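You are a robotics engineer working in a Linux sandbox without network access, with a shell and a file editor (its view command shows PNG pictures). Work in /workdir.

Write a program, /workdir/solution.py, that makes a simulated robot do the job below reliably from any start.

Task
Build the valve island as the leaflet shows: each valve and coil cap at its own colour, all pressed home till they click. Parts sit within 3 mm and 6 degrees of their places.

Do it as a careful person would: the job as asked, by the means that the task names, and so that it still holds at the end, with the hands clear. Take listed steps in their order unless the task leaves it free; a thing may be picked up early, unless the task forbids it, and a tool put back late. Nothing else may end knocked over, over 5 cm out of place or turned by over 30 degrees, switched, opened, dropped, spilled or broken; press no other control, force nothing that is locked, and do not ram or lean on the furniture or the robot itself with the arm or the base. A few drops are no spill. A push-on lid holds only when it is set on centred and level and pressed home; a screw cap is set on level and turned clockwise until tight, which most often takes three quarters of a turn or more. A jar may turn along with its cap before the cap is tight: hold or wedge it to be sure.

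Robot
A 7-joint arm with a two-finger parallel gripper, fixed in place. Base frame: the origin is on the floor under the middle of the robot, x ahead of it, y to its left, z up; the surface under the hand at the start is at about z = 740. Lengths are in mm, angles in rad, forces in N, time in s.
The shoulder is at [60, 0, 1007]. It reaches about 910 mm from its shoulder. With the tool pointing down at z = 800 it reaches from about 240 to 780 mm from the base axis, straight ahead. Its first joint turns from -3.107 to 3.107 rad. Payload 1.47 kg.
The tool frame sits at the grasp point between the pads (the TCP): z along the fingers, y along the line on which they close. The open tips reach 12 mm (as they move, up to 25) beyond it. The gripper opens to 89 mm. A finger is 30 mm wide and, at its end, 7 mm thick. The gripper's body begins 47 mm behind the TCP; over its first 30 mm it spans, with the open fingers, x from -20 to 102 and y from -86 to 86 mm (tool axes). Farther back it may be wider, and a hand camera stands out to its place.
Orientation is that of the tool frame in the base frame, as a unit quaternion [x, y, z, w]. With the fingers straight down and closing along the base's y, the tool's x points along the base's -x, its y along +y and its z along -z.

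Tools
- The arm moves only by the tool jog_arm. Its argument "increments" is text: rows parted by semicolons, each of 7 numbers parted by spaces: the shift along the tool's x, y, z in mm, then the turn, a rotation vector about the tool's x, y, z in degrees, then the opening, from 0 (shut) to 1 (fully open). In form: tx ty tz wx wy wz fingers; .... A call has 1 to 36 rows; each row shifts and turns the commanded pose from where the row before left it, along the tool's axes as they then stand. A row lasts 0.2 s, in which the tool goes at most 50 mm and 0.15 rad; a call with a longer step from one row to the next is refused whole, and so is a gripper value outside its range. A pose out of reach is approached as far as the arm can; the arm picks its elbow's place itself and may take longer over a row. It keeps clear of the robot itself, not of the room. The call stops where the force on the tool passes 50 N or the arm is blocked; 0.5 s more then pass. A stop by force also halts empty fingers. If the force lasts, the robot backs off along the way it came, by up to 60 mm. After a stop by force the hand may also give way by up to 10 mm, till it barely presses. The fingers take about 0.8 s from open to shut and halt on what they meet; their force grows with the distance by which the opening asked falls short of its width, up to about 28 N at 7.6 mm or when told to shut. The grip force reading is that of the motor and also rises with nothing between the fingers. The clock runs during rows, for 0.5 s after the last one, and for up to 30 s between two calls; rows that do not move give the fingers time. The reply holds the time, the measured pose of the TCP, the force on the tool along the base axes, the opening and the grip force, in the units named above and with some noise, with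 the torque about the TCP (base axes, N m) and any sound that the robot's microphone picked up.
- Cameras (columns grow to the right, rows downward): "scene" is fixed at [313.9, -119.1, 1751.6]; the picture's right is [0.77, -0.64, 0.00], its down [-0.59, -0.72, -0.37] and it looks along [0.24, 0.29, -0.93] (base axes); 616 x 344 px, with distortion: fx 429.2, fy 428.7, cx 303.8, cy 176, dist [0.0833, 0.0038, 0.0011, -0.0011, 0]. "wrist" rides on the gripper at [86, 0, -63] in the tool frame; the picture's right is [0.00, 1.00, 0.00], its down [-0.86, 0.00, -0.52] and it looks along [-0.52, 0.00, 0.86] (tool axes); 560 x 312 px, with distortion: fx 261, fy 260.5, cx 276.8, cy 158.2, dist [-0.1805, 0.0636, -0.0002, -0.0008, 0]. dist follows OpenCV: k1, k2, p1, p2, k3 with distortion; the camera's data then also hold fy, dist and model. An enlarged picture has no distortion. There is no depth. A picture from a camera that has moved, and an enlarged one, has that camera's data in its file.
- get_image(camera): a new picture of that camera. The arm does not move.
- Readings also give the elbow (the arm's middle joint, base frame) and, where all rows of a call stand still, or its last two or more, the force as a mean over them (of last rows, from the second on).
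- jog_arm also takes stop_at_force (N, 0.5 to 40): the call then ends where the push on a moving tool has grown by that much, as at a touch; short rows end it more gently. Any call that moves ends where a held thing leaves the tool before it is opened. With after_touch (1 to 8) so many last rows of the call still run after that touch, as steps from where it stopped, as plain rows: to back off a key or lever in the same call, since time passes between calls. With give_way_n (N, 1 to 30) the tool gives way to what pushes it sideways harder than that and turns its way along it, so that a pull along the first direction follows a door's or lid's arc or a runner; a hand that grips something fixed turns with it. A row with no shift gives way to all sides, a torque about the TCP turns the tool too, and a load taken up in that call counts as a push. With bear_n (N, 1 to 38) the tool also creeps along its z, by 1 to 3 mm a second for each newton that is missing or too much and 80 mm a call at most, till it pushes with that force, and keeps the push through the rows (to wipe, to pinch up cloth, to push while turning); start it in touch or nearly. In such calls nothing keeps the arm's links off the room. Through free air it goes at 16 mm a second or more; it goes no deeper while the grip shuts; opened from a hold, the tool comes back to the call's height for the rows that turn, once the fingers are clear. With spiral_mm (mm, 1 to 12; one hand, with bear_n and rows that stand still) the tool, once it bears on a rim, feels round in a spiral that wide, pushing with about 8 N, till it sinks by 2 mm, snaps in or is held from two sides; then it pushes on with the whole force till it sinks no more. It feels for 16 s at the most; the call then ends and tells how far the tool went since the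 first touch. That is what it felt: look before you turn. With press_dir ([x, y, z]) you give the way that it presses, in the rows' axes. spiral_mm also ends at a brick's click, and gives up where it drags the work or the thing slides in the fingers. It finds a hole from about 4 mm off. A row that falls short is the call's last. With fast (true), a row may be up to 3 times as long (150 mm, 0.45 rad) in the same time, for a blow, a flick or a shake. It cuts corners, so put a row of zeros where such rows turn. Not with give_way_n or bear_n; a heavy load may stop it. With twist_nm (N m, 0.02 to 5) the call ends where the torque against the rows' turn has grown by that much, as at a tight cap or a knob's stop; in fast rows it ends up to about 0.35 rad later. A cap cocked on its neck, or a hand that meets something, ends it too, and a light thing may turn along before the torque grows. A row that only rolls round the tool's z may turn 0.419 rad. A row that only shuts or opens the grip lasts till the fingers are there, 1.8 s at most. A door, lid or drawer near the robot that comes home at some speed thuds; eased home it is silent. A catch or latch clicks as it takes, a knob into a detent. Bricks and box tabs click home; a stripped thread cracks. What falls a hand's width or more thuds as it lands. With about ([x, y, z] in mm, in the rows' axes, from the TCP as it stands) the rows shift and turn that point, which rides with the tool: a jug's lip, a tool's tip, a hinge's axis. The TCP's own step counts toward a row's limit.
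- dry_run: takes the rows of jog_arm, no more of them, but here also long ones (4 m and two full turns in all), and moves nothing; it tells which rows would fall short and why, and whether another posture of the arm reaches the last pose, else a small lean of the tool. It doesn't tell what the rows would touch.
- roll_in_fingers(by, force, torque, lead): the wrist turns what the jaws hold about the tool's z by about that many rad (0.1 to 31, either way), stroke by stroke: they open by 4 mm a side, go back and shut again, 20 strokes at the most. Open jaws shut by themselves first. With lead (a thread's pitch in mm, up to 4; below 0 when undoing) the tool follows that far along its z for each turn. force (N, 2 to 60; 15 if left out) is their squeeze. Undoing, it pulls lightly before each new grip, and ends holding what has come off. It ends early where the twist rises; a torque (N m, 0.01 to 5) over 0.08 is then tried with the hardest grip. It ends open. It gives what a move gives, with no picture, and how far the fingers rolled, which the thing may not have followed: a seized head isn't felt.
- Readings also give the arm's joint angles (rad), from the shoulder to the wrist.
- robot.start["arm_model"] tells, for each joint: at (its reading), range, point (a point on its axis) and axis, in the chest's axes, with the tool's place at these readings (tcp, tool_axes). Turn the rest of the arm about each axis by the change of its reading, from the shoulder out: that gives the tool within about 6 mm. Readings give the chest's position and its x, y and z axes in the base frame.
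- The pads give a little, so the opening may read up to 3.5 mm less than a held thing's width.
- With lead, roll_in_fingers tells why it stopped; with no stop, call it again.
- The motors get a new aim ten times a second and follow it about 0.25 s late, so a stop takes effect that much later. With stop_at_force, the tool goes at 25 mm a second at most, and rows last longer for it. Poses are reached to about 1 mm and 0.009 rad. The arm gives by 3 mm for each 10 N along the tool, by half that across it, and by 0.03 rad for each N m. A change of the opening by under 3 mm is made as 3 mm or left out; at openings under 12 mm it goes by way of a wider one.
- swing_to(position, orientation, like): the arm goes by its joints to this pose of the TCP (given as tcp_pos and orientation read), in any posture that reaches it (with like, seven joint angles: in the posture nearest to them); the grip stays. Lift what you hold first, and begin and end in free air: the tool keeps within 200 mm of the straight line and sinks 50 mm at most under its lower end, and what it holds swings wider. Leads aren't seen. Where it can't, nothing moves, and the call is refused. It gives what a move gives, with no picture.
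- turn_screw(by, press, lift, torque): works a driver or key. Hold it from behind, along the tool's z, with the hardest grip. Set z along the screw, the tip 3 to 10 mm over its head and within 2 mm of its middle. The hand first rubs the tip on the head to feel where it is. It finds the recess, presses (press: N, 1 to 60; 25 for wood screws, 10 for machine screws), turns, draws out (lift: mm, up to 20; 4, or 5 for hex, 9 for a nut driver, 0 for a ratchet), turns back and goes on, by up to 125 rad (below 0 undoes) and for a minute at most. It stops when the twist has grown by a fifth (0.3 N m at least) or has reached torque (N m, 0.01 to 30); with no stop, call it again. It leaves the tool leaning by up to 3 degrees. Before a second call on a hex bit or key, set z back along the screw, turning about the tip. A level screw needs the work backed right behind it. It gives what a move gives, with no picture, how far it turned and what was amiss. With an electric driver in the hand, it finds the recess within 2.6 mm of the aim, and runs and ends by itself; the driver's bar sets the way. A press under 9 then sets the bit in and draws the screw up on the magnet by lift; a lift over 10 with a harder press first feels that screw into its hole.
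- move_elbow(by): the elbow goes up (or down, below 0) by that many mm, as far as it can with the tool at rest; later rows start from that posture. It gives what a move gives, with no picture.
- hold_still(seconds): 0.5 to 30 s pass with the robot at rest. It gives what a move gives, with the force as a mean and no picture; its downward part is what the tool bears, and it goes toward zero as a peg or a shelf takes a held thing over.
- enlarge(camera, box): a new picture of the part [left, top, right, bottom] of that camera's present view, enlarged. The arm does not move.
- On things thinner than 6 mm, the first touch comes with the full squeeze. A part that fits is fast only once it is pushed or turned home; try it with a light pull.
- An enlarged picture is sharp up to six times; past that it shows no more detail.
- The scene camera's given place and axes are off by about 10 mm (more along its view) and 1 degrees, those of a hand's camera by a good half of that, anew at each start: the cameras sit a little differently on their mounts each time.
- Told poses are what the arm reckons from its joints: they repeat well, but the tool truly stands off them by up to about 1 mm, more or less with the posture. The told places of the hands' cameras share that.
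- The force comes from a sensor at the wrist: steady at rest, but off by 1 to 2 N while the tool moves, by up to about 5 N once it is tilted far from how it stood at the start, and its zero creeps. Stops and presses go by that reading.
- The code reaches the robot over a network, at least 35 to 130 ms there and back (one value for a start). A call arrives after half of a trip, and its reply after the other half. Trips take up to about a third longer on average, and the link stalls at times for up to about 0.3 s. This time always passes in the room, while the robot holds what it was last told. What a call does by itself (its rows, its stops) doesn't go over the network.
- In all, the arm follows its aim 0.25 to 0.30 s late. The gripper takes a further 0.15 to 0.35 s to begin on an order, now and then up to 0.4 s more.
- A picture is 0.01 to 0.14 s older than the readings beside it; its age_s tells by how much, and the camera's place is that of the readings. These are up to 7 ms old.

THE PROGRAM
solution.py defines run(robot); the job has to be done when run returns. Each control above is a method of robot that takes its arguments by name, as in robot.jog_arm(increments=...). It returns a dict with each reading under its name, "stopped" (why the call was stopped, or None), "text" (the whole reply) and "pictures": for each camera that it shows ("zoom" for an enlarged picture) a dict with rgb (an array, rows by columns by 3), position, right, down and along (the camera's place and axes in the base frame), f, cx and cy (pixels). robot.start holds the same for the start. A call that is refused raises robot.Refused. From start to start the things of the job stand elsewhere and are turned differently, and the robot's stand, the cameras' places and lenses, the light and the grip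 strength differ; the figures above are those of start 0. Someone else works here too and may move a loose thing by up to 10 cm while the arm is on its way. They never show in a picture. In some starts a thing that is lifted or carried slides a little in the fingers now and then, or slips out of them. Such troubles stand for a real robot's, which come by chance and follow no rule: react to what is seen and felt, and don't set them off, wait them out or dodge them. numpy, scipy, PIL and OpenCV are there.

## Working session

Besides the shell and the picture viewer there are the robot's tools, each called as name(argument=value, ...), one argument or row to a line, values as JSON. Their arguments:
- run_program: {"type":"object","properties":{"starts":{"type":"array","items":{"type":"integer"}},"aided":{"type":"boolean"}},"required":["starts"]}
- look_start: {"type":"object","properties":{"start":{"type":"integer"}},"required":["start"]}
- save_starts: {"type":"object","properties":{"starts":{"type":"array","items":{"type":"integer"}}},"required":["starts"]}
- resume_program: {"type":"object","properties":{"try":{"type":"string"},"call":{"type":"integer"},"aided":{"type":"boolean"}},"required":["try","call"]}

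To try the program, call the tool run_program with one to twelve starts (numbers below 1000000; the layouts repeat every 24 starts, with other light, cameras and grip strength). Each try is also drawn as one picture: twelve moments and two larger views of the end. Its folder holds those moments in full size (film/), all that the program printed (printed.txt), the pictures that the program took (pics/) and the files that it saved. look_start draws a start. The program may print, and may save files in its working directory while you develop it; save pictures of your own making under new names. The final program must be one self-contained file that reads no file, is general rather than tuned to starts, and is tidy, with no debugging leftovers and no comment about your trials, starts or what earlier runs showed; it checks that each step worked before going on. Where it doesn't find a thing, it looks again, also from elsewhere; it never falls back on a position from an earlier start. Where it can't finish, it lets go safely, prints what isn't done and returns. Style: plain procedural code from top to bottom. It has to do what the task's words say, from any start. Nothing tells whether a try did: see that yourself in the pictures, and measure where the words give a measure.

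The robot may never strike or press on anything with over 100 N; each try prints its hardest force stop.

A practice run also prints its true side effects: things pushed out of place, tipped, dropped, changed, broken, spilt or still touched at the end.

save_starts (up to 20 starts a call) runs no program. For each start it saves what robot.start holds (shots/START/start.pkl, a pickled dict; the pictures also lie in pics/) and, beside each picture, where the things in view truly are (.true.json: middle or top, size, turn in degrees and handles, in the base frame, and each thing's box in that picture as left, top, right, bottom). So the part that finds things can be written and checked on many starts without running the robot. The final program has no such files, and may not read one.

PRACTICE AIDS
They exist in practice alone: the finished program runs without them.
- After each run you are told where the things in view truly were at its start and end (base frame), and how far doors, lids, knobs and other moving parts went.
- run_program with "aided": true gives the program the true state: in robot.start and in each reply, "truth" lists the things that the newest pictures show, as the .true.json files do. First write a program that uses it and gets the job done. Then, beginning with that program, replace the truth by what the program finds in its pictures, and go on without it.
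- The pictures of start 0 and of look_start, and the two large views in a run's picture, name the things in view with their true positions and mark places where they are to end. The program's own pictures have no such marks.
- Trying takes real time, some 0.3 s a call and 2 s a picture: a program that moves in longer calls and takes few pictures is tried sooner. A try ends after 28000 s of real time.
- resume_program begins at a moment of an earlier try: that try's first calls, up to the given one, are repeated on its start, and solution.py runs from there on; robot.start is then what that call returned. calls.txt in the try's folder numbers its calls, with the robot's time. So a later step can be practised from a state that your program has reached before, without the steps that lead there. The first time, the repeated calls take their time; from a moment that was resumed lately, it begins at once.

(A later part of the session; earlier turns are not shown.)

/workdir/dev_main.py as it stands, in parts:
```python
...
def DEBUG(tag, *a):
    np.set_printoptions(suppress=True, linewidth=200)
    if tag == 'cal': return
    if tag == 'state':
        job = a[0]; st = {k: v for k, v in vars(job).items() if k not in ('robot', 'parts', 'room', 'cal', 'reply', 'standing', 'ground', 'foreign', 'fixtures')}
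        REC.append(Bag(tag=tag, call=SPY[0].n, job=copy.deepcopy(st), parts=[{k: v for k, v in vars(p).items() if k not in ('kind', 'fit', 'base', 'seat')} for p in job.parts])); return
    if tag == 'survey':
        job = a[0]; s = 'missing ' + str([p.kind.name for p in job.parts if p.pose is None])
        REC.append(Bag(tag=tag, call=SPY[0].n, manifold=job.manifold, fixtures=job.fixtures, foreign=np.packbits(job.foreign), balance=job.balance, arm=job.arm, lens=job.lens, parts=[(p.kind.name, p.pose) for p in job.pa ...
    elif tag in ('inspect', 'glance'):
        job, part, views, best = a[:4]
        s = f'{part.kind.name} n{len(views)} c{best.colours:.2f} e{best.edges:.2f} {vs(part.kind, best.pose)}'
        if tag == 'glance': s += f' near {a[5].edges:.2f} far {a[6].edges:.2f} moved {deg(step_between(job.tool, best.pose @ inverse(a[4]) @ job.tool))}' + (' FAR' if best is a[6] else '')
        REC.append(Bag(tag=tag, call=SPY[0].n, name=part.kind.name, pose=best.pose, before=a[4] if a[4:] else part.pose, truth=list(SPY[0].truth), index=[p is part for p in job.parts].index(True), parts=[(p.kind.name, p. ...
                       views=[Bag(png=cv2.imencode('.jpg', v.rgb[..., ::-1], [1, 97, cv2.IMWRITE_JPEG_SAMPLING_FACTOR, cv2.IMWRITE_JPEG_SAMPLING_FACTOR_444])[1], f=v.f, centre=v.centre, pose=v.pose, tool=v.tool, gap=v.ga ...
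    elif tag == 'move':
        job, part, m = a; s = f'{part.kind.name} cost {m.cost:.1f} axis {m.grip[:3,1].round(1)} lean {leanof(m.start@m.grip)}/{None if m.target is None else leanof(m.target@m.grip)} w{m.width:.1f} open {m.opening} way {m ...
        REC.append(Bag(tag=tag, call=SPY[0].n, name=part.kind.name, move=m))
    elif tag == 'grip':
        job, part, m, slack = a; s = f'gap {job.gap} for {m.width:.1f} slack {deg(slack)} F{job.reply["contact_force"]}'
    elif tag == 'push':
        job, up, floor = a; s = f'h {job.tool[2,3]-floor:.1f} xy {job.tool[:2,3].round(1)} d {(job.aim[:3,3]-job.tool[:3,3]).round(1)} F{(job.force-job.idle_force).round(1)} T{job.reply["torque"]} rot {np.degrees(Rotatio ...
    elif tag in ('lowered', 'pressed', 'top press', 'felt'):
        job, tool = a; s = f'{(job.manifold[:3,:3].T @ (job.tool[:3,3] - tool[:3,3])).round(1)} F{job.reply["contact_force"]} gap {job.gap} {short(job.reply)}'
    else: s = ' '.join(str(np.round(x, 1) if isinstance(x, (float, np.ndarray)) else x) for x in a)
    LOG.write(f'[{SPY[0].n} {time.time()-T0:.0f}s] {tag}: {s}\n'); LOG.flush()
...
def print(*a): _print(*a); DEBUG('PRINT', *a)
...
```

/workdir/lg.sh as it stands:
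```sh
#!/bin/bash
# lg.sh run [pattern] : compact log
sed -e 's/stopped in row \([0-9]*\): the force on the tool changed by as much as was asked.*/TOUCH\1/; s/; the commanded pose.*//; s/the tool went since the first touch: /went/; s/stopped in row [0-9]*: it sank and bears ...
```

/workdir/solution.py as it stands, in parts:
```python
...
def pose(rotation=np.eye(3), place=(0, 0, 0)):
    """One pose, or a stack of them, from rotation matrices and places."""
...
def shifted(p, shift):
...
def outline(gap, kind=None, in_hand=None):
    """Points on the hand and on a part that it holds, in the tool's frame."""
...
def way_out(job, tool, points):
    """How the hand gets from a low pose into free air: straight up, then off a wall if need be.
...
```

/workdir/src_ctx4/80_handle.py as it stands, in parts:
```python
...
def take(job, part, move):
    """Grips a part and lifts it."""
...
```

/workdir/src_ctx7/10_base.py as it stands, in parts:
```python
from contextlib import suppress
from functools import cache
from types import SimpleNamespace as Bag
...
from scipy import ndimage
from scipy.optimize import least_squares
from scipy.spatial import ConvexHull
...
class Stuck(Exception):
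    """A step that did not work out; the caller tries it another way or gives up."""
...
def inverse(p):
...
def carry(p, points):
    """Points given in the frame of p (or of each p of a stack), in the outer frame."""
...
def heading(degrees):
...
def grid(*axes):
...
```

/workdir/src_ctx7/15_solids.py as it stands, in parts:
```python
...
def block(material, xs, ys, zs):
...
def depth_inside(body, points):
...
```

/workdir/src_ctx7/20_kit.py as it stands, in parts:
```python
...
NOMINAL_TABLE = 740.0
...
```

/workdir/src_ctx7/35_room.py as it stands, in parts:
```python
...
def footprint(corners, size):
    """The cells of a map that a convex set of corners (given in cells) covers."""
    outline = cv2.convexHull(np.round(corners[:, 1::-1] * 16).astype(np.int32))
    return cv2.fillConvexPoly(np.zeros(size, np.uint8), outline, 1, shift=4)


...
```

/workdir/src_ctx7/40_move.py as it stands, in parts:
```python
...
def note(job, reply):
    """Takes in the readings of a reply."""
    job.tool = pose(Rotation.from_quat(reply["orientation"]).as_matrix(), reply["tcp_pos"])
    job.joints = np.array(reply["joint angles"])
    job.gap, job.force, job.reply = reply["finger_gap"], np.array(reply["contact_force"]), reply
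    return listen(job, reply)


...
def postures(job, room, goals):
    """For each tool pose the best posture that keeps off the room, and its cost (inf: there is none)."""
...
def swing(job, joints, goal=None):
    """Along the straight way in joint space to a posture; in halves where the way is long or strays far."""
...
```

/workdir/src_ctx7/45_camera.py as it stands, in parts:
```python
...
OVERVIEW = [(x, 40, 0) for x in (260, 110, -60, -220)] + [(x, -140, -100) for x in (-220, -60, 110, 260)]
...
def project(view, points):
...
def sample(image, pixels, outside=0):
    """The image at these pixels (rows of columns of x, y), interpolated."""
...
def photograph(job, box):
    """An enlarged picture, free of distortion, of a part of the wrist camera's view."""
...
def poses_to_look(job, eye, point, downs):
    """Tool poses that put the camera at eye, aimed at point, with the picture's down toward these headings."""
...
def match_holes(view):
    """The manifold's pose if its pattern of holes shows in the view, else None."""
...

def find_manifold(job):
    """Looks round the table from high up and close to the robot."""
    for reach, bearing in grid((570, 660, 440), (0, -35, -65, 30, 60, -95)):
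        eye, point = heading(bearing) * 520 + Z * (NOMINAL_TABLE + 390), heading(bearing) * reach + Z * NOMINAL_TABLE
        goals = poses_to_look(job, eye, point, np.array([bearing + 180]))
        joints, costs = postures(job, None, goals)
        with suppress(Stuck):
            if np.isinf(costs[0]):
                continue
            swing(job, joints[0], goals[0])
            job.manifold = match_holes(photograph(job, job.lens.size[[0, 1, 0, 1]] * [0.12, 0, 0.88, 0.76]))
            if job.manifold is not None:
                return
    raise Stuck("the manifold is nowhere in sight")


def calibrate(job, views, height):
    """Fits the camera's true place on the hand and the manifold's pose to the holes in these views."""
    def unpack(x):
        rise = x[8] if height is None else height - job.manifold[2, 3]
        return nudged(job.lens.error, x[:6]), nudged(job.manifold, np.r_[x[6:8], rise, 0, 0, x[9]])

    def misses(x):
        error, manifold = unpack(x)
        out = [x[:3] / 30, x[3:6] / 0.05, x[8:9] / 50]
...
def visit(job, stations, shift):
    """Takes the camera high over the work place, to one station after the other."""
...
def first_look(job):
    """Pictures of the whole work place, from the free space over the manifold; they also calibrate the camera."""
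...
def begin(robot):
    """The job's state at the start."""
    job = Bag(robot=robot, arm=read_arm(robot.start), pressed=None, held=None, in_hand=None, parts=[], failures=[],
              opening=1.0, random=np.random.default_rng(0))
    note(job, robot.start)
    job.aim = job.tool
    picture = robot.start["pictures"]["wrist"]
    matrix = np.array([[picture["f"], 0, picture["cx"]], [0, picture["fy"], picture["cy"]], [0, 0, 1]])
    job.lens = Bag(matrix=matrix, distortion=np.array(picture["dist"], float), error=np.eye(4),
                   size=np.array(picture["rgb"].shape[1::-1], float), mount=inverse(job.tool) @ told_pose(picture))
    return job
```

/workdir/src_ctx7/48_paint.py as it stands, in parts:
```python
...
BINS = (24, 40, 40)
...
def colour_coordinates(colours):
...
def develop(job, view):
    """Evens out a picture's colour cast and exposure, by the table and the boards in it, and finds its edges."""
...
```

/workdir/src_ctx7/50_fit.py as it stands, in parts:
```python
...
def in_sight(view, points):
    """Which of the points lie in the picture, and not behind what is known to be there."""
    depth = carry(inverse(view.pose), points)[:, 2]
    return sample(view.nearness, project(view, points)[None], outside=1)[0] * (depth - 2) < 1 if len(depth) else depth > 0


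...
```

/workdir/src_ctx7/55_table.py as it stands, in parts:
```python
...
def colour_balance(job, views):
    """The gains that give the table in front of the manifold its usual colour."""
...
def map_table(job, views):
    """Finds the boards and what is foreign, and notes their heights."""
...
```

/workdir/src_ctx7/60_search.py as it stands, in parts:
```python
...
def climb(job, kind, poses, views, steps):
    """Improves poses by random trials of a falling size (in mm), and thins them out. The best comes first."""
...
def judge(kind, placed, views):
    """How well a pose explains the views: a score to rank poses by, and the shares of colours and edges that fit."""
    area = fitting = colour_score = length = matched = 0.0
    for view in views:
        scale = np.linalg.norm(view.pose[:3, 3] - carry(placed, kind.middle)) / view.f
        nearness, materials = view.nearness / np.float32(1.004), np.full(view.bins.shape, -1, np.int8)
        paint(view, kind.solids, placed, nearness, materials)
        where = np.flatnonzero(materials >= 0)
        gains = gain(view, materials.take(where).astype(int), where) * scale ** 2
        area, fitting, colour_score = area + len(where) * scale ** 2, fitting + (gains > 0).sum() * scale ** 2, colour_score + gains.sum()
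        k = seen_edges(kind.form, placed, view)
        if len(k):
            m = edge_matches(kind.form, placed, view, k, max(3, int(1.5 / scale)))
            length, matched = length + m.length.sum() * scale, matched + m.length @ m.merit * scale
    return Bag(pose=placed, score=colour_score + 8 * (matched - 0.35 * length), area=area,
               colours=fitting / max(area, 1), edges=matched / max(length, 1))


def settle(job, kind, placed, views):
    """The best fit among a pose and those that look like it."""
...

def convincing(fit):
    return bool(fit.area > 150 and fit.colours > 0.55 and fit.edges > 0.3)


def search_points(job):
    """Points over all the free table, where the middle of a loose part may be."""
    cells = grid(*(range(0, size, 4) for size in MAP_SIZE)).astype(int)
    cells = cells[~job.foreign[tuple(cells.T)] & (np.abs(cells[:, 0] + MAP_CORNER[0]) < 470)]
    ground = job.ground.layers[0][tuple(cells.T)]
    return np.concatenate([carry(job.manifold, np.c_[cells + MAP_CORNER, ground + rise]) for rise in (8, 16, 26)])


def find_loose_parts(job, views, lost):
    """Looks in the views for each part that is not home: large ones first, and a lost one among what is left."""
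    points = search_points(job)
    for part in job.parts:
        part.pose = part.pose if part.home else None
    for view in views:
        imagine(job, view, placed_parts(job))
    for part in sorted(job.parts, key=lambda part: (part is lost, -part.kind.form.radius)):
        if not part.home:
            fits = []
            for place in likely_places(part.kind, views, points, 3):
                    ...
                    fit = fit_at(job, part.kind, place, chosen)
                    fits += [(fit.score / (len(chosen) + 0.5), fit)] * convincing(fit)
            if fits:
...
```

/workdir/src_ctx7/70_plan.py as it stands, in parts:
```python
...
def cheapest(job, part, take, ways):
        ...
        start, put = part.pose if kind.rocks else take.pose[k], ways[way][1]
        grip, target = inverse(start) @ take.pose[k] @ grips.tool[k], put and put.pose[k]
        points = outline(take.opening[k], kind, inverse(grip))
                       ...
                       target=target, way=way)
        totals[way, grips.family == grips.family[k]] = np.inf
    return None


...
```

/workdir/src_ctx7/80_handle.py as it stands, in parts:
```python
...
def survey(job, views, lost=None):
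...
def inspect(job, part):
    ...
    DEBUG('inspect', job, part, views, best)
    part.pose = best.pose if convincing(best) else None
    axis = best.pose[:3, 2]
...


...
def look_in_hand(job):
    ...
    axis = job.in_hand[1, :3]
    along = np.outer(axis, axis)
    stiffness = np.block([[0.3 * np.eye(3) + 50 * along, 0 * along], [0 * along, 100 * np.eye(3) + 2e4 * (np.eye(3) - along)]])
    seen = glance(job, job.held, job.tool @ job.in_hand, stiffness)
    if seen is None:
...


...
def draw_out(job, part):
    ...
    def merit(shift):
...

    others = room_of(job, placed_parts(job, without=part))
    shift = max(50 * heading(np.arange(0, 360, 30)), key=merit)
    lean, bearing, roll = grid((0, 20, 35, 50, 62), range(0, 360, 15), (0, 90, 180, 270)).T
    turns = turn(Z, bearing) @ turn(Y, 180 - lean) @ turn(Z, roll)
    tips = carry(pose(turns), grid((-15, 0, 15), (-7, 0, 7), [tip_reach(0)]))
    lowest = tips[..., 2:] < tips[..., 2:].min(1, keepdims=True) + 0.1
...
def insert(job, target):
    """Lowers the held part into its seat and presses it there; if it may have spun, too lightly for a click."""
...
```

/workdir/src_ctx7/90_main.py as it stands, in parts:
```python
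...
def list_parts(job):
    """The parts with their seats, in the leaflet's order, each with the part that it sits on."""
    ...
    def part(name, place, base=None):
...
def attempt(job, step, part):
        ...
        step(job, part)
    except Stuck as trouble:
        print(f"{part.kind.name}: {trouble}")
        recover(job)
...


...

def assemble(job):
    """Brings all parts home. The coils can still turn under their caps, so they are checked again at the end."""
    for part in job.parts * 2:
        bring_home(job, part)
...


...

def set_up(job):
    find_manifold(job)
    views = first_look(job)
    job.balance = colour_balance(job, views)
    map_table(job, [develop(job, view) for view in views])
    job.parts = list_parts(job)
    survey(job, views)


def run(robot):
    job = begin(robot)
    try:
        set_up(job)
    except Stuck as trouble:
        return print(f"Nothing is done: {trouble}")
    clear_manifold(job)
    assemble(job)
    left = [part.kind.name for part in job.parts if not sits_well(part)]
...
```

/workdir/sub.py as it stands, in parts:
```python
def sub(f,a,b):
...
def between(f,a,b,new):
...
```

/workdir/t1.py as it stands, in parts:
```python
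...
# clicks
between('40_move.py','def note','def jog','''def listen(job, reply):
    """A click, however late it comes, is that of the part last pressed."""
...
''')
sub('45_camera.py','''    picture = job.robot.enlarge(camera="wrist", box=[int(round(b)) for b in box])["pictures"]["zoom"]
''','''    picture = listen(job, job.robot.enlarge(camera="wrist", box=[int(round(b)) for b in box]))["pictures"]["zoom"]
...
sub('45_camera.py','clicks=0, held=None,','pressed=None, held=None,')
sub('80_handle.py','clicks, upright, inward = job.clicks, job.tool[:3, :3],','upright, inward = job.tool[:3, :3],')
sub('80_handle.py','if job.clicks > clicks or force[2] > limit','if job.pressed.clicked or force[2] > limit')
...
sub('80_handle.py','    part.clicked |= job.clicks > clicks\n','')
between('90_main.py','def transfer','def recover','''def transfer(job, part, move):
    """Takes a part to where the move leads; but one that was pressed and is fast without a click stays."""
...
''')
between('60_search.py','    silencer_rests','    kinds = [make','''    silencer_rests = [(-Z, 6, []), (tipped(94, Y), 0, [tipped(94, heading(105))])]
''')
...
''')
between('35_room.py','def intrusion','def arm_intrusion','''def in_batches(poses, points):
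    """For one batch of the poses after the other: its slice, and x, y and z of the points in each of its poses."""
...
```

```bash
cd /workdir && python3 sm.py 035 && ./lg.sh 035_start68 | awk -F'[][]' '$2>=449' | grep -E "PRINT|drawn|survey|inspect: coil|move" | head -70
```

```text
== 035_start68
 survey497['coil'] survey523 |546 coi 61/30* FAR LOST <<556 the hand met something>> survey607 <<614 it is nowhere to be se>> survey655['coil'] survey681 |694 sil 4/4* survey758['coil'] survey784['coil'] <<784 it is nowhere to be se>> survey825['coil'] survey851['coil'] <<851 it is nowhere to be se>> survey892['coil'] survey918 <<924 the fingers cannot get>> |930 grecap 3/0 ! 22N |967 blucap 2/0 ! 22N |1004 redcap 2/0 ! 17N |1040 sil 6/4* FAR |1063 sil 50/45 ! 19N |1098 sil 34/60 5N ! TOP30N |1157 elb 35/60* |1181 elb 64/30* FAR |1206 elb 1/0 ! 26N survey1288['coil'] survey1314['coil'] <<1314 it is nowhere to be se>> survey1355['coil'] survey1381['coil'] <<1381 it is nowhere to be se>> survey1422['coil'] survey1448['coil'] <<1448 it is nowhere to be se>> survey1489 <<1495 the fingers cannot get>> <<1501 the fingers cannot get>>
[455] inspect: coil n3 c0.52 e0.22 err[-172.7 -19.8 -55. ] tilt 90/0 yaw -32/-90
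[497] survey: missing ['coil']
[523] survey: missing []
[533] inspect: coil n3 c0.82 e0.61 err[ 0.1 -0.6 -0.4] tilt 90/90 yaw -170/-170
[539] drawn: [-43.3 -25. 0. ] 35.0 [0.5 0.5 3.9]
[546] inspect: coil n3 c0.80 e0.57 err[ 0.8 -0.5 2.2] tilt 89/90 yaw -172/-171
[546] move: coil cost 10.9 axis [-0. -0. 1.] lean 61/30 w26.0 open 34.0 way 7 at [206. 249. -16.]
[551] glance: coil n1 c0.80 e0.60 err[-0.2 -1.3 1.2] tilt 90/90 yaw -172/-171 near 0.45 far 0.60 moved [-0.8 1.4 -0.2 0.7 -0.8 0.6] FAR
[556] PRINT: coil: the hand met something, or lost what it held
[566] inspect: coil n3 c0.00 e0.00 err[ 73.2 -29.2 57.9] tilt 39/90 yaw -57/-22
[607] survey: missing []
[614] inspect: coil n3 c0.06 e0.18 err[ 89.6 -20.5 2.8] tilt 67/90 yaw -20/-22
[614] PRINT: coil: it is nowhere to be seen
[655] survey: missing ['coil']
[681] survey: missing []
[687] inspect: coil n3 c0.80 e0.40 err[ -0.7 2.9 -25.5] tilt 70/0 yaw 93/-90
[694] move: silencer cost 9.4 axis [ 1. -0. 0.] lean 4/4 w15.0 open 22.0 way 2 at [ -8. 72. -24.]
[698] glance: silencer n1 c0.97 e0.57 err[ 0. -0.2 0.8] tilt 94/94 yaw 86/85 near 0.57 far 0.59 moved [ 0.2 -0. 0.1 -0. -0. 0.1]
[707] glance: silencer n1 c0.97 e0.61 err[ 0.6 -0. 0.2] tilt 94/94 yaw -90/91 near 0.61 far 0.62 moved [-0. 0.3 0. 0. 0. 0. ]
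[717] inspect: coil n3 c0.22 e0.44 err[ 1.6 4.5 -24.2] tilt 82/0 yaw 180/-90
[758] survey: missing ['coil']
[784] survey: missing ['coil']
[784] PRINT: coil: it is nowhere to be seen
[825] survey: missing ['coil']
[851] survey: missing ['coil']
[851] PRINT: coil: it is nowhere to be seen
[892] survey: missing ['coil']
[918] survey: missing []
[924] inspect: coil n3 c0.81 e0.40 err[ -0.2 -0.9 -25.6] tilt 89/0 yaw -50/-90
[924] PRINT: coil: the fingers cannot get at it
[930] move: green cap cost 1.7 axis [1. 0. 0.] lean 3/0 w19.0 open 28.0 way 0 at [168. -25. -23.]
[934] glance: green cap n1 c0.99 e0.54 err[ 0. -0.1 0.4] tilt 3/0 yaw -106/-79 near 0.54 far 0.57 moved [-0.2 0.1 -0.1 0. 0.1 -0. ]
[943] glance: green cap n1 c0.63 e0.61 err[-0. -0.1 1.1] tilt 0/3 yaw -60/18 near 0.61 far 0.62 moved [-0.3 0.1 -0.2 0. 0.1 -0. ]
[967] move: blue cap cost 1.5 axis [1. 0. 0.] lean 2/0 w19.0 open 26.0 way 0 at [248. 3. -23.]
[971] glance: blue cap n1 c0.99 e0.57 err[-0.2 -0.5 0.9] tilt 1/0 yaw 128/-70 near 0.57 far 0.58 moved [-0.2 0. -0.1 -0. 0.1 0. ]
[979] glance: blue cap n1 c0.98 e0.58 err[-0.1 -0.7 1. ] tilt 0/2 yaw -60/-48 near 0.58 far 0.58 moved [ 0.1 0.2 0.1 0. -0. -0. ]
[1004] move: red cap cost 1.6 axis [ 1. 0. -0.] lean 2/0 w19.0 open 28.0 way 0 at [328. -10. -31.]
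[1008] glance: red cap n1 c0.99 e0.60 err[ 0.8 -0.4 0.9] tilt 2/0 yaw 38/-68 near 0.60 far 0.60 moved [ 0.1 0.2 0. 0. -0. 0. ]
[1016] glance: red cap n1 c0.94 e0.45 err[-0.4 -0.3 1.5] tilt 0/3 yaw -60/-136 near 0.45 far 0.60 moved [ 0.1 0. 0.1 0. -0. 0. ]
[1040] move: silencer cost 10.3 axis [ 1. -0. -0.] lean 6/4 w15.0 open 22.0 way 11 at [ 138. -111. -24.]
[1045] glance: silencer n1 c0.99 e0.57 err[-1.1 -0.8 0.7] tilt 96/94 yaw -82/-82 near 0.57 far 0.61 moved [ 0.1 -0.1 0.1 -0. 0. -0. ]
[1053] glance: silencer n1 c0.96 e0.53 err[0.6 1.1 2.1] tilt 92/91 yaw -0/0 near 0.39 far 0.53 moved [ 1.8 0. 1. -0. -1.6 -0. ] FAR
[1063] move: silencer cost 5.8 axis [ 1. -0. -0.] lean 50/45 w13.4 open 22.0 way 0 at [ 242. -218. -24.]
[1068] glance: silencer n1 c0.92 e0.42 err[ 0.3 -1.1 0.9] tilt 95/94 yaw -4/3 near 0.42 far 0.56 moved [ 0. 0. 0. 0. 0. -0.]
[1077] glance: silencer n1 c0.89 e0.47 err[ 0.3 -1. 0.8] tilt 0/1 yaw -150/150 near 0.47 far 0.52 moved [-0.1 0. -0.1 -0. 0. 0. ]
[1098] move: silencer cost 6.1 axis [1. 0. 0.] lean 34/60 w12.9 open 20.0 way 0 at [-116. -242. -24.]
[1102] glance: silencer n1 c0.97 e0.58 err[-0.1 -0.7 0.7] tilt 94/94 yaw 91/91 near 0.58 far 0.62 moved [ 0.2 0.3 0.1 0.1 -0.1 0.1]
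[1118] glance: silencer n1 c0.91 e0.67 err[-0.1 0.1 0.9] tilt 0/1 yaw -90/91 near 0.67 far 0.68 moved [0. 0.2 0. 0. 0. 0. ]
[1157] move: elbow cost 17.4 axis [-0.1 1. 0. ] lean 35/60 w28.3 open 42.0 way 1 at [ -14. -168. -22.]
[1161] glance: elbow n1 c0.88 e0.45 err[ 2. -0.5 -0.5] tilt 95/94 yaw -38/-41 near 0.45 far 0.54 moved [ 0. -0. 0. 0. 0. -0.]
[1171] glance: elbow n1 c0.78 e0.36 err[-1. -0.1 1.8] tilt 0/2 yaw -90/-89 near 0.36 far 0.49 moved [ 0.1 -0. 0. -0. -0. -0. ]
[1181] move: elbow cost 17.0 axis [-0.1 -1. 0. ] lean 64/30 w28.3 open 42.0 way 28 at [ -25. -177. -23.]
[1185] glance: elbow n1 c0.92 e0.49 err[-0.5 -2.3 0.2] tilt 94/94 yaw 108/-156 near 0.38 far 0.49 moved [-1.1 0.1 -0.7 -1.8 0.6 0.8] FAR
[1196] glance: elbow n1 c0.95 e0.55 err[-0.7 1.6 1.3] tilt 0/1 yaw 180/170 near 0.55 far 0.58 moved [-0.2 0.2 -0.2 0. 0.1 -0. ]
[1206] move: elbow cost 1.1 axis [0. 1. 0.] lean 1/0 w28.3 open 42.0 way 0 at [ -0. -169. -23.]
[1212] glance: elbow n1 c0.87 e0.45 err[0.7 1.4 0.6] tilt 1/0 yaw 170/170 near 0.45 far 0.59 moved [-0.3 -0. -0.1 0. 0.1 -0. ]
[1220] glance: elbow n1 c0.87 e0.40 err[-0.9 -0. -0. ] tilt 0/2 yaw -90/-90 near 0.40 far 0.58 moved [-0. -0.1 -0. -0. 0. 0. ]
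[1247] inspect: coil n3 c0.32 e0.22 err[ 2.3 7.4 -23.2] tilt 13/0 yaw -16/-90
[1288] survey: missing ['coil']
[1314] survey: missing ['coil']
[1314] PRINT: coil: it is nowhere to be seen
[1355] survey: missing ['coil']
[1381] survey: missing ['coil']
[1381] PRINT: coil: it is nowhere to be seen
[1422] survey: missing ['coil']
[1448] survey: missing ['coil']
[1448] PRINT: coil: it is nowhere to be seen
[1489] survey: missing []
[1495] inspect: coil n3 c0.66 e0.33 err[ -4.3 2.6 -22. ] tilt 65/0 yaw -98/-90
[1495] PRINT: coil: the fingers cannot get at it
```

View /workdir/runs/035_start68/film.png

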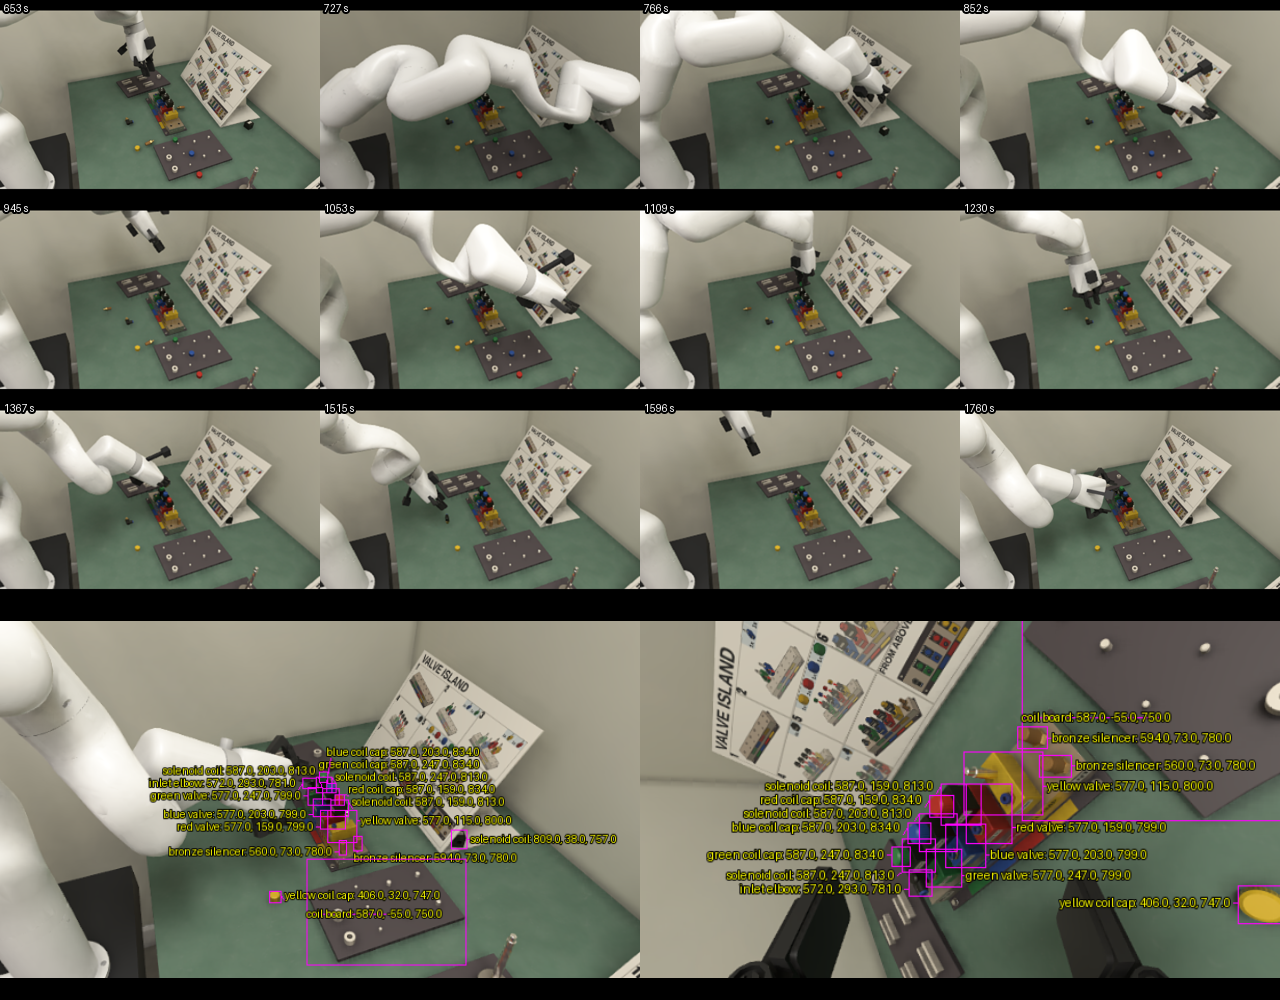

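```bash
cd /workdir && ./lg.sh 035_start68 | awk -F'[][]' '$2>=533 && $2<=566'; sed -n '100,112p' runs/035_start68/calls.txt | cut -c1-220; wc -l runs/035_start68/calls.txt
```

```text
[533] inspect: coil n3 c0.82 e0.61 err[ 0.1 -0.6 -0.4] tilt 90/90 yaw -170/-170
[533] misfit: 308.1 -59.9 90.2 -80.0 False
[539] drawn: [-43.3 -25. 0. ] 35.0 [0.5 0.5 3.9]
[546] inspect: coil n3 c0.80 e0.57 err[ 0.8 -0.5 2.2] tilt 89/90 yaw -172/-171
[546] misfit: 284.9 -57.3 89.3 -82.5 False
[546] move: coil cost 10.9 axis [-0. -0. 1.] lean 61/30 w26.0 open 34.0 way 7 at [206. 249. -16.]
[551] glance: coil n1 c0.80 e0.60 err[-0.2 -1.3 1.2] tilt 90/90 yaw -172/-171 near 0.45 far 0.60 moved [-0.8 1.4 -0.2 0.7 -0.8 0.6] FAR
[555] grip: gap 25.9 for 26.0 slack [-0.1 0. -0.3 0. 0.2 -0. ] F[-0.7, 0.1, 0.9]
[556] [-1.3, 0.0, 0.8] stopped in row 3: the held thing left the tool
[556] PRINT: coil: the hand met something, or lost what it held
[566] inspect: coil n3 c0.00 e0.00 err[ 73.2 -29.2 57.9] tilt 39/90 yaw -57/-22
100 144.6 s swing_to
101 145.8 s jog_arm
102 148.9 s jog_arm
103 149.1 s enlarge
104 149.9 s jog_arm
105 151.6 s jog_arm
106 152.9 s jog_arm
107 154.7 s jog_arm
108 159.1 s jog_arm
109 162.1 s swing_to
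110 165.0 s swing_to
111 165.9 s swing_to
112 168.5 s jog_arm
1524 runs/035_start68/calls.txt
```

```bash
cd /workdir && cat > /tmp/ed.py <<'EOF'
import sys; sys.path.insert(0,'/workdir')
from sub import *
between('60_search.py','def convincing(fit):','def search_points','''def convincing(job, part, fit):
    """Whether a fit explains the pictures well, and does not reach deep into another part."""
    heart = carry(fit.pose, (part.kind.core.corners + part.kind.middle) / 2)
    others = [other for other in job.parts if other is not part and other.pose is not None]
    buried = any(depth_inside(other.kind.core, carry(inverse(other.pose), heart)).max() > 1 for other in others)
    return bool(fit.area > 150 and fit.colours > 0.55 and fit.edges > 0.3) and not buried


''')
sub('60_search.py','* convincing(fit)','* convincing(job, part, fit)')
sub('80_handle.py','if convincing(best) else','if convincing(job, part, best) else')
sub('90_main.py','''    except Stuck as trouble:
        print(f"{part.kind.name}: {trouble}")''','''    except (Stuck, job.robot.Refused) as trouble:
        print(f"{part.kind.name}: {trouble}")''')
sub('90_main.py','''def run(robot):''','''def stand_clear(job):
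    """Takes the hand high over the table, to the first station that it can reach."""
    next(visit(job, OVERVIEW[::-1], 0), None)


def run(robot):''')
sub('90_main.py','''    assemble(job)
    left''','''    assemble(job)
    stand_clear(job)
    left''')
EOF
python3 /tmp/ed.py; grep -n '.\{121,\}' src/*.py | cut -c1-200; python3 -m pyflakes --version; python3 -m pycodestyle --version
```

```text
src/48_paint.py:63:    view.bins = np.ravel_multi_index([v.astype(int) for v in colour_coordinates(colours)], BINS, "clip").astype(np.int32)
src/48_paint.py:81:            x, y = (((np.r_[span] - centre) / view.f).astype(np.float32) for span, centre in zip((columns, rows), view.centre))
src/50_fit.py:18:    return sample(view.nearness, project(view, points)[None], outside=1)[0] * (depth - 2) < 1 if len(depth) else depth > 0
src/60_search.py:90:        shifts, twists = job.random.normal(size=(2, len(poses) * 24, 3)) * step * job.random.random((2, len(poses) * 24, 1))
src/60_search.py:110:        area, fitting, colour_score = area + len(where) * scale ** 2, fitting + (gains > 0).sum() * scale ** 2, colour_score + gains.sum()
src/60_search.py:132:    best = climb(job, kind, poses, views, [(6, 40), (6, 30), (5, 20), (4, 14), (4, 10), (3, 6), (3, 4), (2, 3), (2, 2), (1, 1)])
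src/70_plan.py:73:    lean, roll = np.degrees(np.arccos(-tools[:, 2, 2].clip(-1, 1))), np.degrees(np.arcsin(np.abs(tools[:, 2, 1]).clip(0, 1)))
src/80_handle.py:147:    stiffness = np.block([[0.3 * np.eye(3) + 50 * along, 0 * along], [0 * along, 100 * np.eye(3) + 2e4 * (np.eye(3) - along)]])
python3.13: No module named pyflakes
python3.13: No module named pycodestyle
```

```bash
cd /workdir && cat > /tmp/ed.py <<'EOF'
import sys; sys.path.insert(0,'/workdir')
from sub import *
sub('48_paint.py','''    view.bins = np.ravel_multi_index([v.astype(int) for v in colour_coordinates(colours)], BINS, "clip").astype(np.int32)
''','''    coordinates = [v.astype(int) for v in colour_coordinates(colours)]
    view.bins = np.ravel_multi_index(coordinates, BINS, "clip").astype(np.int32)
''')
sub('48_paint.py','''            x, y = (((np.r_[span] - centre) / view.f).astype(np.float32) for span, centre in zip((columns, rows), view.centre))
''','''            x = ((np.r_[columns] - view.centre[0]) / view.f).astype(np.float32)
            y = ((np.r_[rows] - view.centre[1]) / view.f).astype(np.float32)
''')
sub('50_fit.py','''    depth = carry(inverse(view.pose), points)[:, 2]
    return sample(view.nearness, project(view, points)[None], outside=1)[0] * (depth - 2) < 1 if len(depth) else depth > 0
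''','''    if len(points) == 0:
        return np.zeros(0, bool)
    depth = carry(inverse(view.pose), points)[:, 2]
    return sample(view.nearness, project(view, points)[None], outside=1)[0] * (depth - 2) < 1
''')
sub('60_search.py','''        shifts, twists = job.random.normal(size=(2, len(poses) * 24, 3)) * step * job.random.random((2, len(poses) * 24, 1))
''','''        count = len(poses) * 24
        shifts, twists = job.random.normal(size=(2, count, 3)) * step * job.random.random((2, count, 1))
''')
sub('60_search.py','''        area, fitting, colour_score = area + len(where) * scale ** 2, fitting + (gains > 0).sum() * scale ** 2, colour_score + gains.sum()
''','''        area += len(where) * scale ** 2
        fitting += (gains > 0).sum() * scale ** 2
        colour_score += gains.sum()
''')
sub('60_search.py','''            length, matched = length + m.length.sum() * scale, matched + m.length @ m.merit * scale
''','''            length += m.length.sum() * scale
            matched += m.length @ m.merit * scale
''')
sub('60_search.py','''    best = climb(job, kind, poses, views, [(6, 40), (6, 30), (5, 20), (4, 14), (4, 10), (3, 6), (3, 4), (2, 3), (2, 2), (1, 1)])
    return settle(job, kind, best[0], views)
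''','''    steps = [(6, 40), (6, 30), (5, 20), (4, 14), (4, 10), (3, 6), (3, 4), (2, 3), (2, 2), (1, 1)]
    return settle(job, kind, climb(job, kind, poses, views, steps)[0], views)
''')
sub('70_plan.py','''    lean, roll = np.degrees(np.arccos(-tools[:, 2, 2].clip(-1, 1))), np.degrees(np.arcsin(np.abs(tools[:, 2, 1]).clip(0, 1)))
''','''    lean = np.degrees(np.arccos(-tools[:, 2, 2].clip(-1, 1)))
    roll = np.degrees(np.arcsin(np.abs(tools[:, 2, 1]).clip(0, 1)))
''')
sub('80_handle.py','''    along = np.outer(axis, axis)
    stiffness = np.block([[0.3 * np.eye(3) + 50 * along, 0 * along], [0 * along, 100 * np.eye(3) + 2e4 * (np.eye(3) - along)]])
''','''    along, eye = np.outer(axis, axis), np.eye(3)
    stiffness = block_diag(0.3 * eye + 50 * along, 100 * eye + 2e4 * (eye - along))
''')
sub('10_base.py','from scipy.optimize','from scipy.linalg import block_diag\nfrom scipy.optimize')
sub('10_base.py','from contextlib import suppress\n','''"""Builds the valve island: four valves, four coils, four caps, two silencers and the inlet elbow.

The wrist camera is calibrated on the manifold's holes, and each part is found by fitting its shape to the pictures.
A part goes to its seat by the cheapest grip that keeps clear of the room, by way of the table where it has to be
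taken anew, and is pressed till it clicks. It counts as home once the camera has measured it there.
"""

from contextlib import suppress
''')
sub('80_handle.py','''    shift = max(50 * heading(np.arange(0, 360, 30)), key=merit)
''','''    shift = max(50 * heading(np.arange(0, 360, 30)), key=merit)
    if np.isinf(merit(shift)):
        raise Stuck("it is hemmed in on all sides")
''')
between('45_camera.py','def find_manifold(job):','def calibrate(','''def sightings(job):
    """Looks round the table from high up and close to the robot, and gives the manifold's pose whenever it shows."""
    for reach, bearing in grid((570, 660, 440), (0, -35, -65, 30, 60, -95)):
        eye, point = heading(bearing) * 520 + Z * (NOMINAL_TABLE + 390), heading(bearing) * reach + Z * NOMINAL_TABLE
        goals = poses_to_look(job, eye, point, np.array([bearing + 180]))
        joints, costs = postures(job, None, goals)
        if np.isfinite(costs[0]):
            with suppress(Stuck):
                swing(job, joints[0], goals[0])
            found = match_holes(photograph(job, job.lens.size[[0, 1, 0, 1]] * [0.12, 0, 0.88, 0.76]))
            if found is not None:
                yield found


''')
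between('90_main.py','def set_up(job):','def stand_clear','''def set_up(job):
    """Finds the manifold, maps the table and finds the parts. False if the manifold could not be made out."""
    for job.manifold in sightings(job):
        try:
            views = first_look(job)
        except Stuck as trouble:
            print(f"manifold: {trouble}")
            continue
        job.balance = colour_balance(job, views)
        map_table(job, [develop(job, view) for view in views])
        job.parts = list_parts(job)
        survey(job, views)
        return True
    return False


''')
sub('90_main.py','''    try:
        set_up(job)
    except Stuck as trouble:
        return print(f"Nothing is done: {trouble}")
''','''    if not set_up(job):
        print("Nothing is done: the manifold is nowhere in sight.")
        return
''')
sub('90_main.py','    for job.manifold in sightings(job):\n','    for manifold in sightings(job):\n        job.manifold = manifold\n')
sub('40_move.py','''    job.gap, job.force, job.reply = reply["finger_gap"], np.array(reply["contact_force"]), reply
''','''    job.gap, job.force = reply["finger_gap"], np.array(reply["contact_force"])
    DEBUG('reply', job, reply)
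''')
sub('45_camera.py','''              opening=1.0, random''','''              attempt=None, opening=1.0, random''')
s=open('/workdir/dev_main.py').read()
s=s.replace("    if tag == 'cal': return\n","    if tag == 'cal': return\n    if tag == 'reply': a[0].reply = a[1]; return\n")
open('/workdir/dev_main.py','w').write(s)
EOF
python3 /tmp/ed.py; grep -n '.\{121,\}' src/*.py | cut -c1-200
cat > final.sh <<'EOF'
#!/bin/bash
cd /workdir; cat src/[0-9]*.py | grep -v '^ *DEBUG(' > ${1:-solution.py}; python3 -c "import ast;ast.parse(open('${1:-solution.py}').read())"; wc -l ${1:-solution.py}; grep -c DEBUG ${1:-solution.py}
EOF
chmod +x final.sh; ./final.sh /tmp/final.py
python3 - <<'EOF'
import ast,re,collections
src=open('/tmp/final.py').read(); t=ast.parse(src)
names=collections.Counter(n.id for n in ast.walk(t) if isinstance(n,ast.Name) and isinstance(n.ctx,ast.Load))
top=[n.name for n in t.body if isinstance(n,(ast.FunctionDef,ast.ClassDef))]+[x.id for n in t.body if isinstance(n,ast.Assign) for tg in n.targets for x in ast.walk(tg) if isinstance(x,ast.Name)]
print('unused top',[n for n in top if not names[n]], 'dups',[n for n,c in collections.Counter(top).items() if c>1])
for f in t.body:
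    if isinstance(f,ast.FunctionDef):
        st={n.id for n in ast.walk(f) if isinstance(n,ast.Name) and isinstance(n.ctx,ast.Store)}|{a.arg for a in f.args.args}
        ld={n.id for n in ast.walk(f) if isinstance(n,ast.Name) and isinstance(n.ctx,ast.Load)}
        if st-ld-{'_'}: print(f.name,'unused',st-ld-{'_'})
        if st&set(top): print(f.name,'shadows',st&set(top))
attrs=collections.Counter(n.attr for n in ast.walk(t) if isinstance(n,ast.Attribute) and isinstance(n.ctx,ast.Load))
kw={k.arg for n in ast.walk(t) if isinstance(n,ast.Call) and getattr(n.func,'id','')=='Bag' for k in n.keywords}|{n.attr for n in ast.walk(t) if isinstance(n,ast.Attribute) and isinstance(n.ctx,ast.Store)}
print('unused attrs',[k for k in kw if k and not attrs[k]])
EOF
```

```text
1942 /tmp/final.py
0
unused top ['run'] dups []
footprint shadows {'outline'}
calibrate shadows {'rise'}
likelihoods unused {'table'}
search_points shadows {'rise'}
cheapest shadows {'grip'}
unused attrs []
```

```bash
cd /workdir && cat > /tmp/ed.py <<'EOF'
import sys; sys.path.insert(0,'/workdir')
from sub import *
sub('35_room.py','''    outline = cv2.convexHull(''','''    border = cv2.convexHull(''')
sub('35_room.py','''np.uint8), outline, 1''','''np.uint8), border, 1''')
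sub('45_camera.py','''        rise = x[8] if''','''        lift = x[8] if''')
sub('45_camera.py','''np.r_[x[6:8], rise, 0''','''np.r_[x[6:8], lift, 0''')
sub('60_search.py','''ground + rise]) for rise in''','''ground + up]) for up in''')
between('70_plan.py','''        grip, target = inverse(start)''','''        totals[way, grips.family''','''        tool, target = inverse(start) @ take.pose[k] @ grips.tool[k], put and put.pose[k]
        points = outline(take.opening[k], kind, inverse(tool))
        if all(way_out(job, shifted(end @ tool, -2 * Z), points) for end in (start, target) if end is not None):
            return Bag(cost=totals[way, k], start=start, opening=take.opening[k], grip=tool, width=grips.width[k],
                       target=target, way=way)
''')
EOF
python3 /tmp/ed.py; ./build.sh; tail -3 solution.py
```

```text
2037 solution.py
    except Exception:
        print(traceback.format_exc())
    pickle.dump(REC, open('rec.pkl', 'wb'))
```

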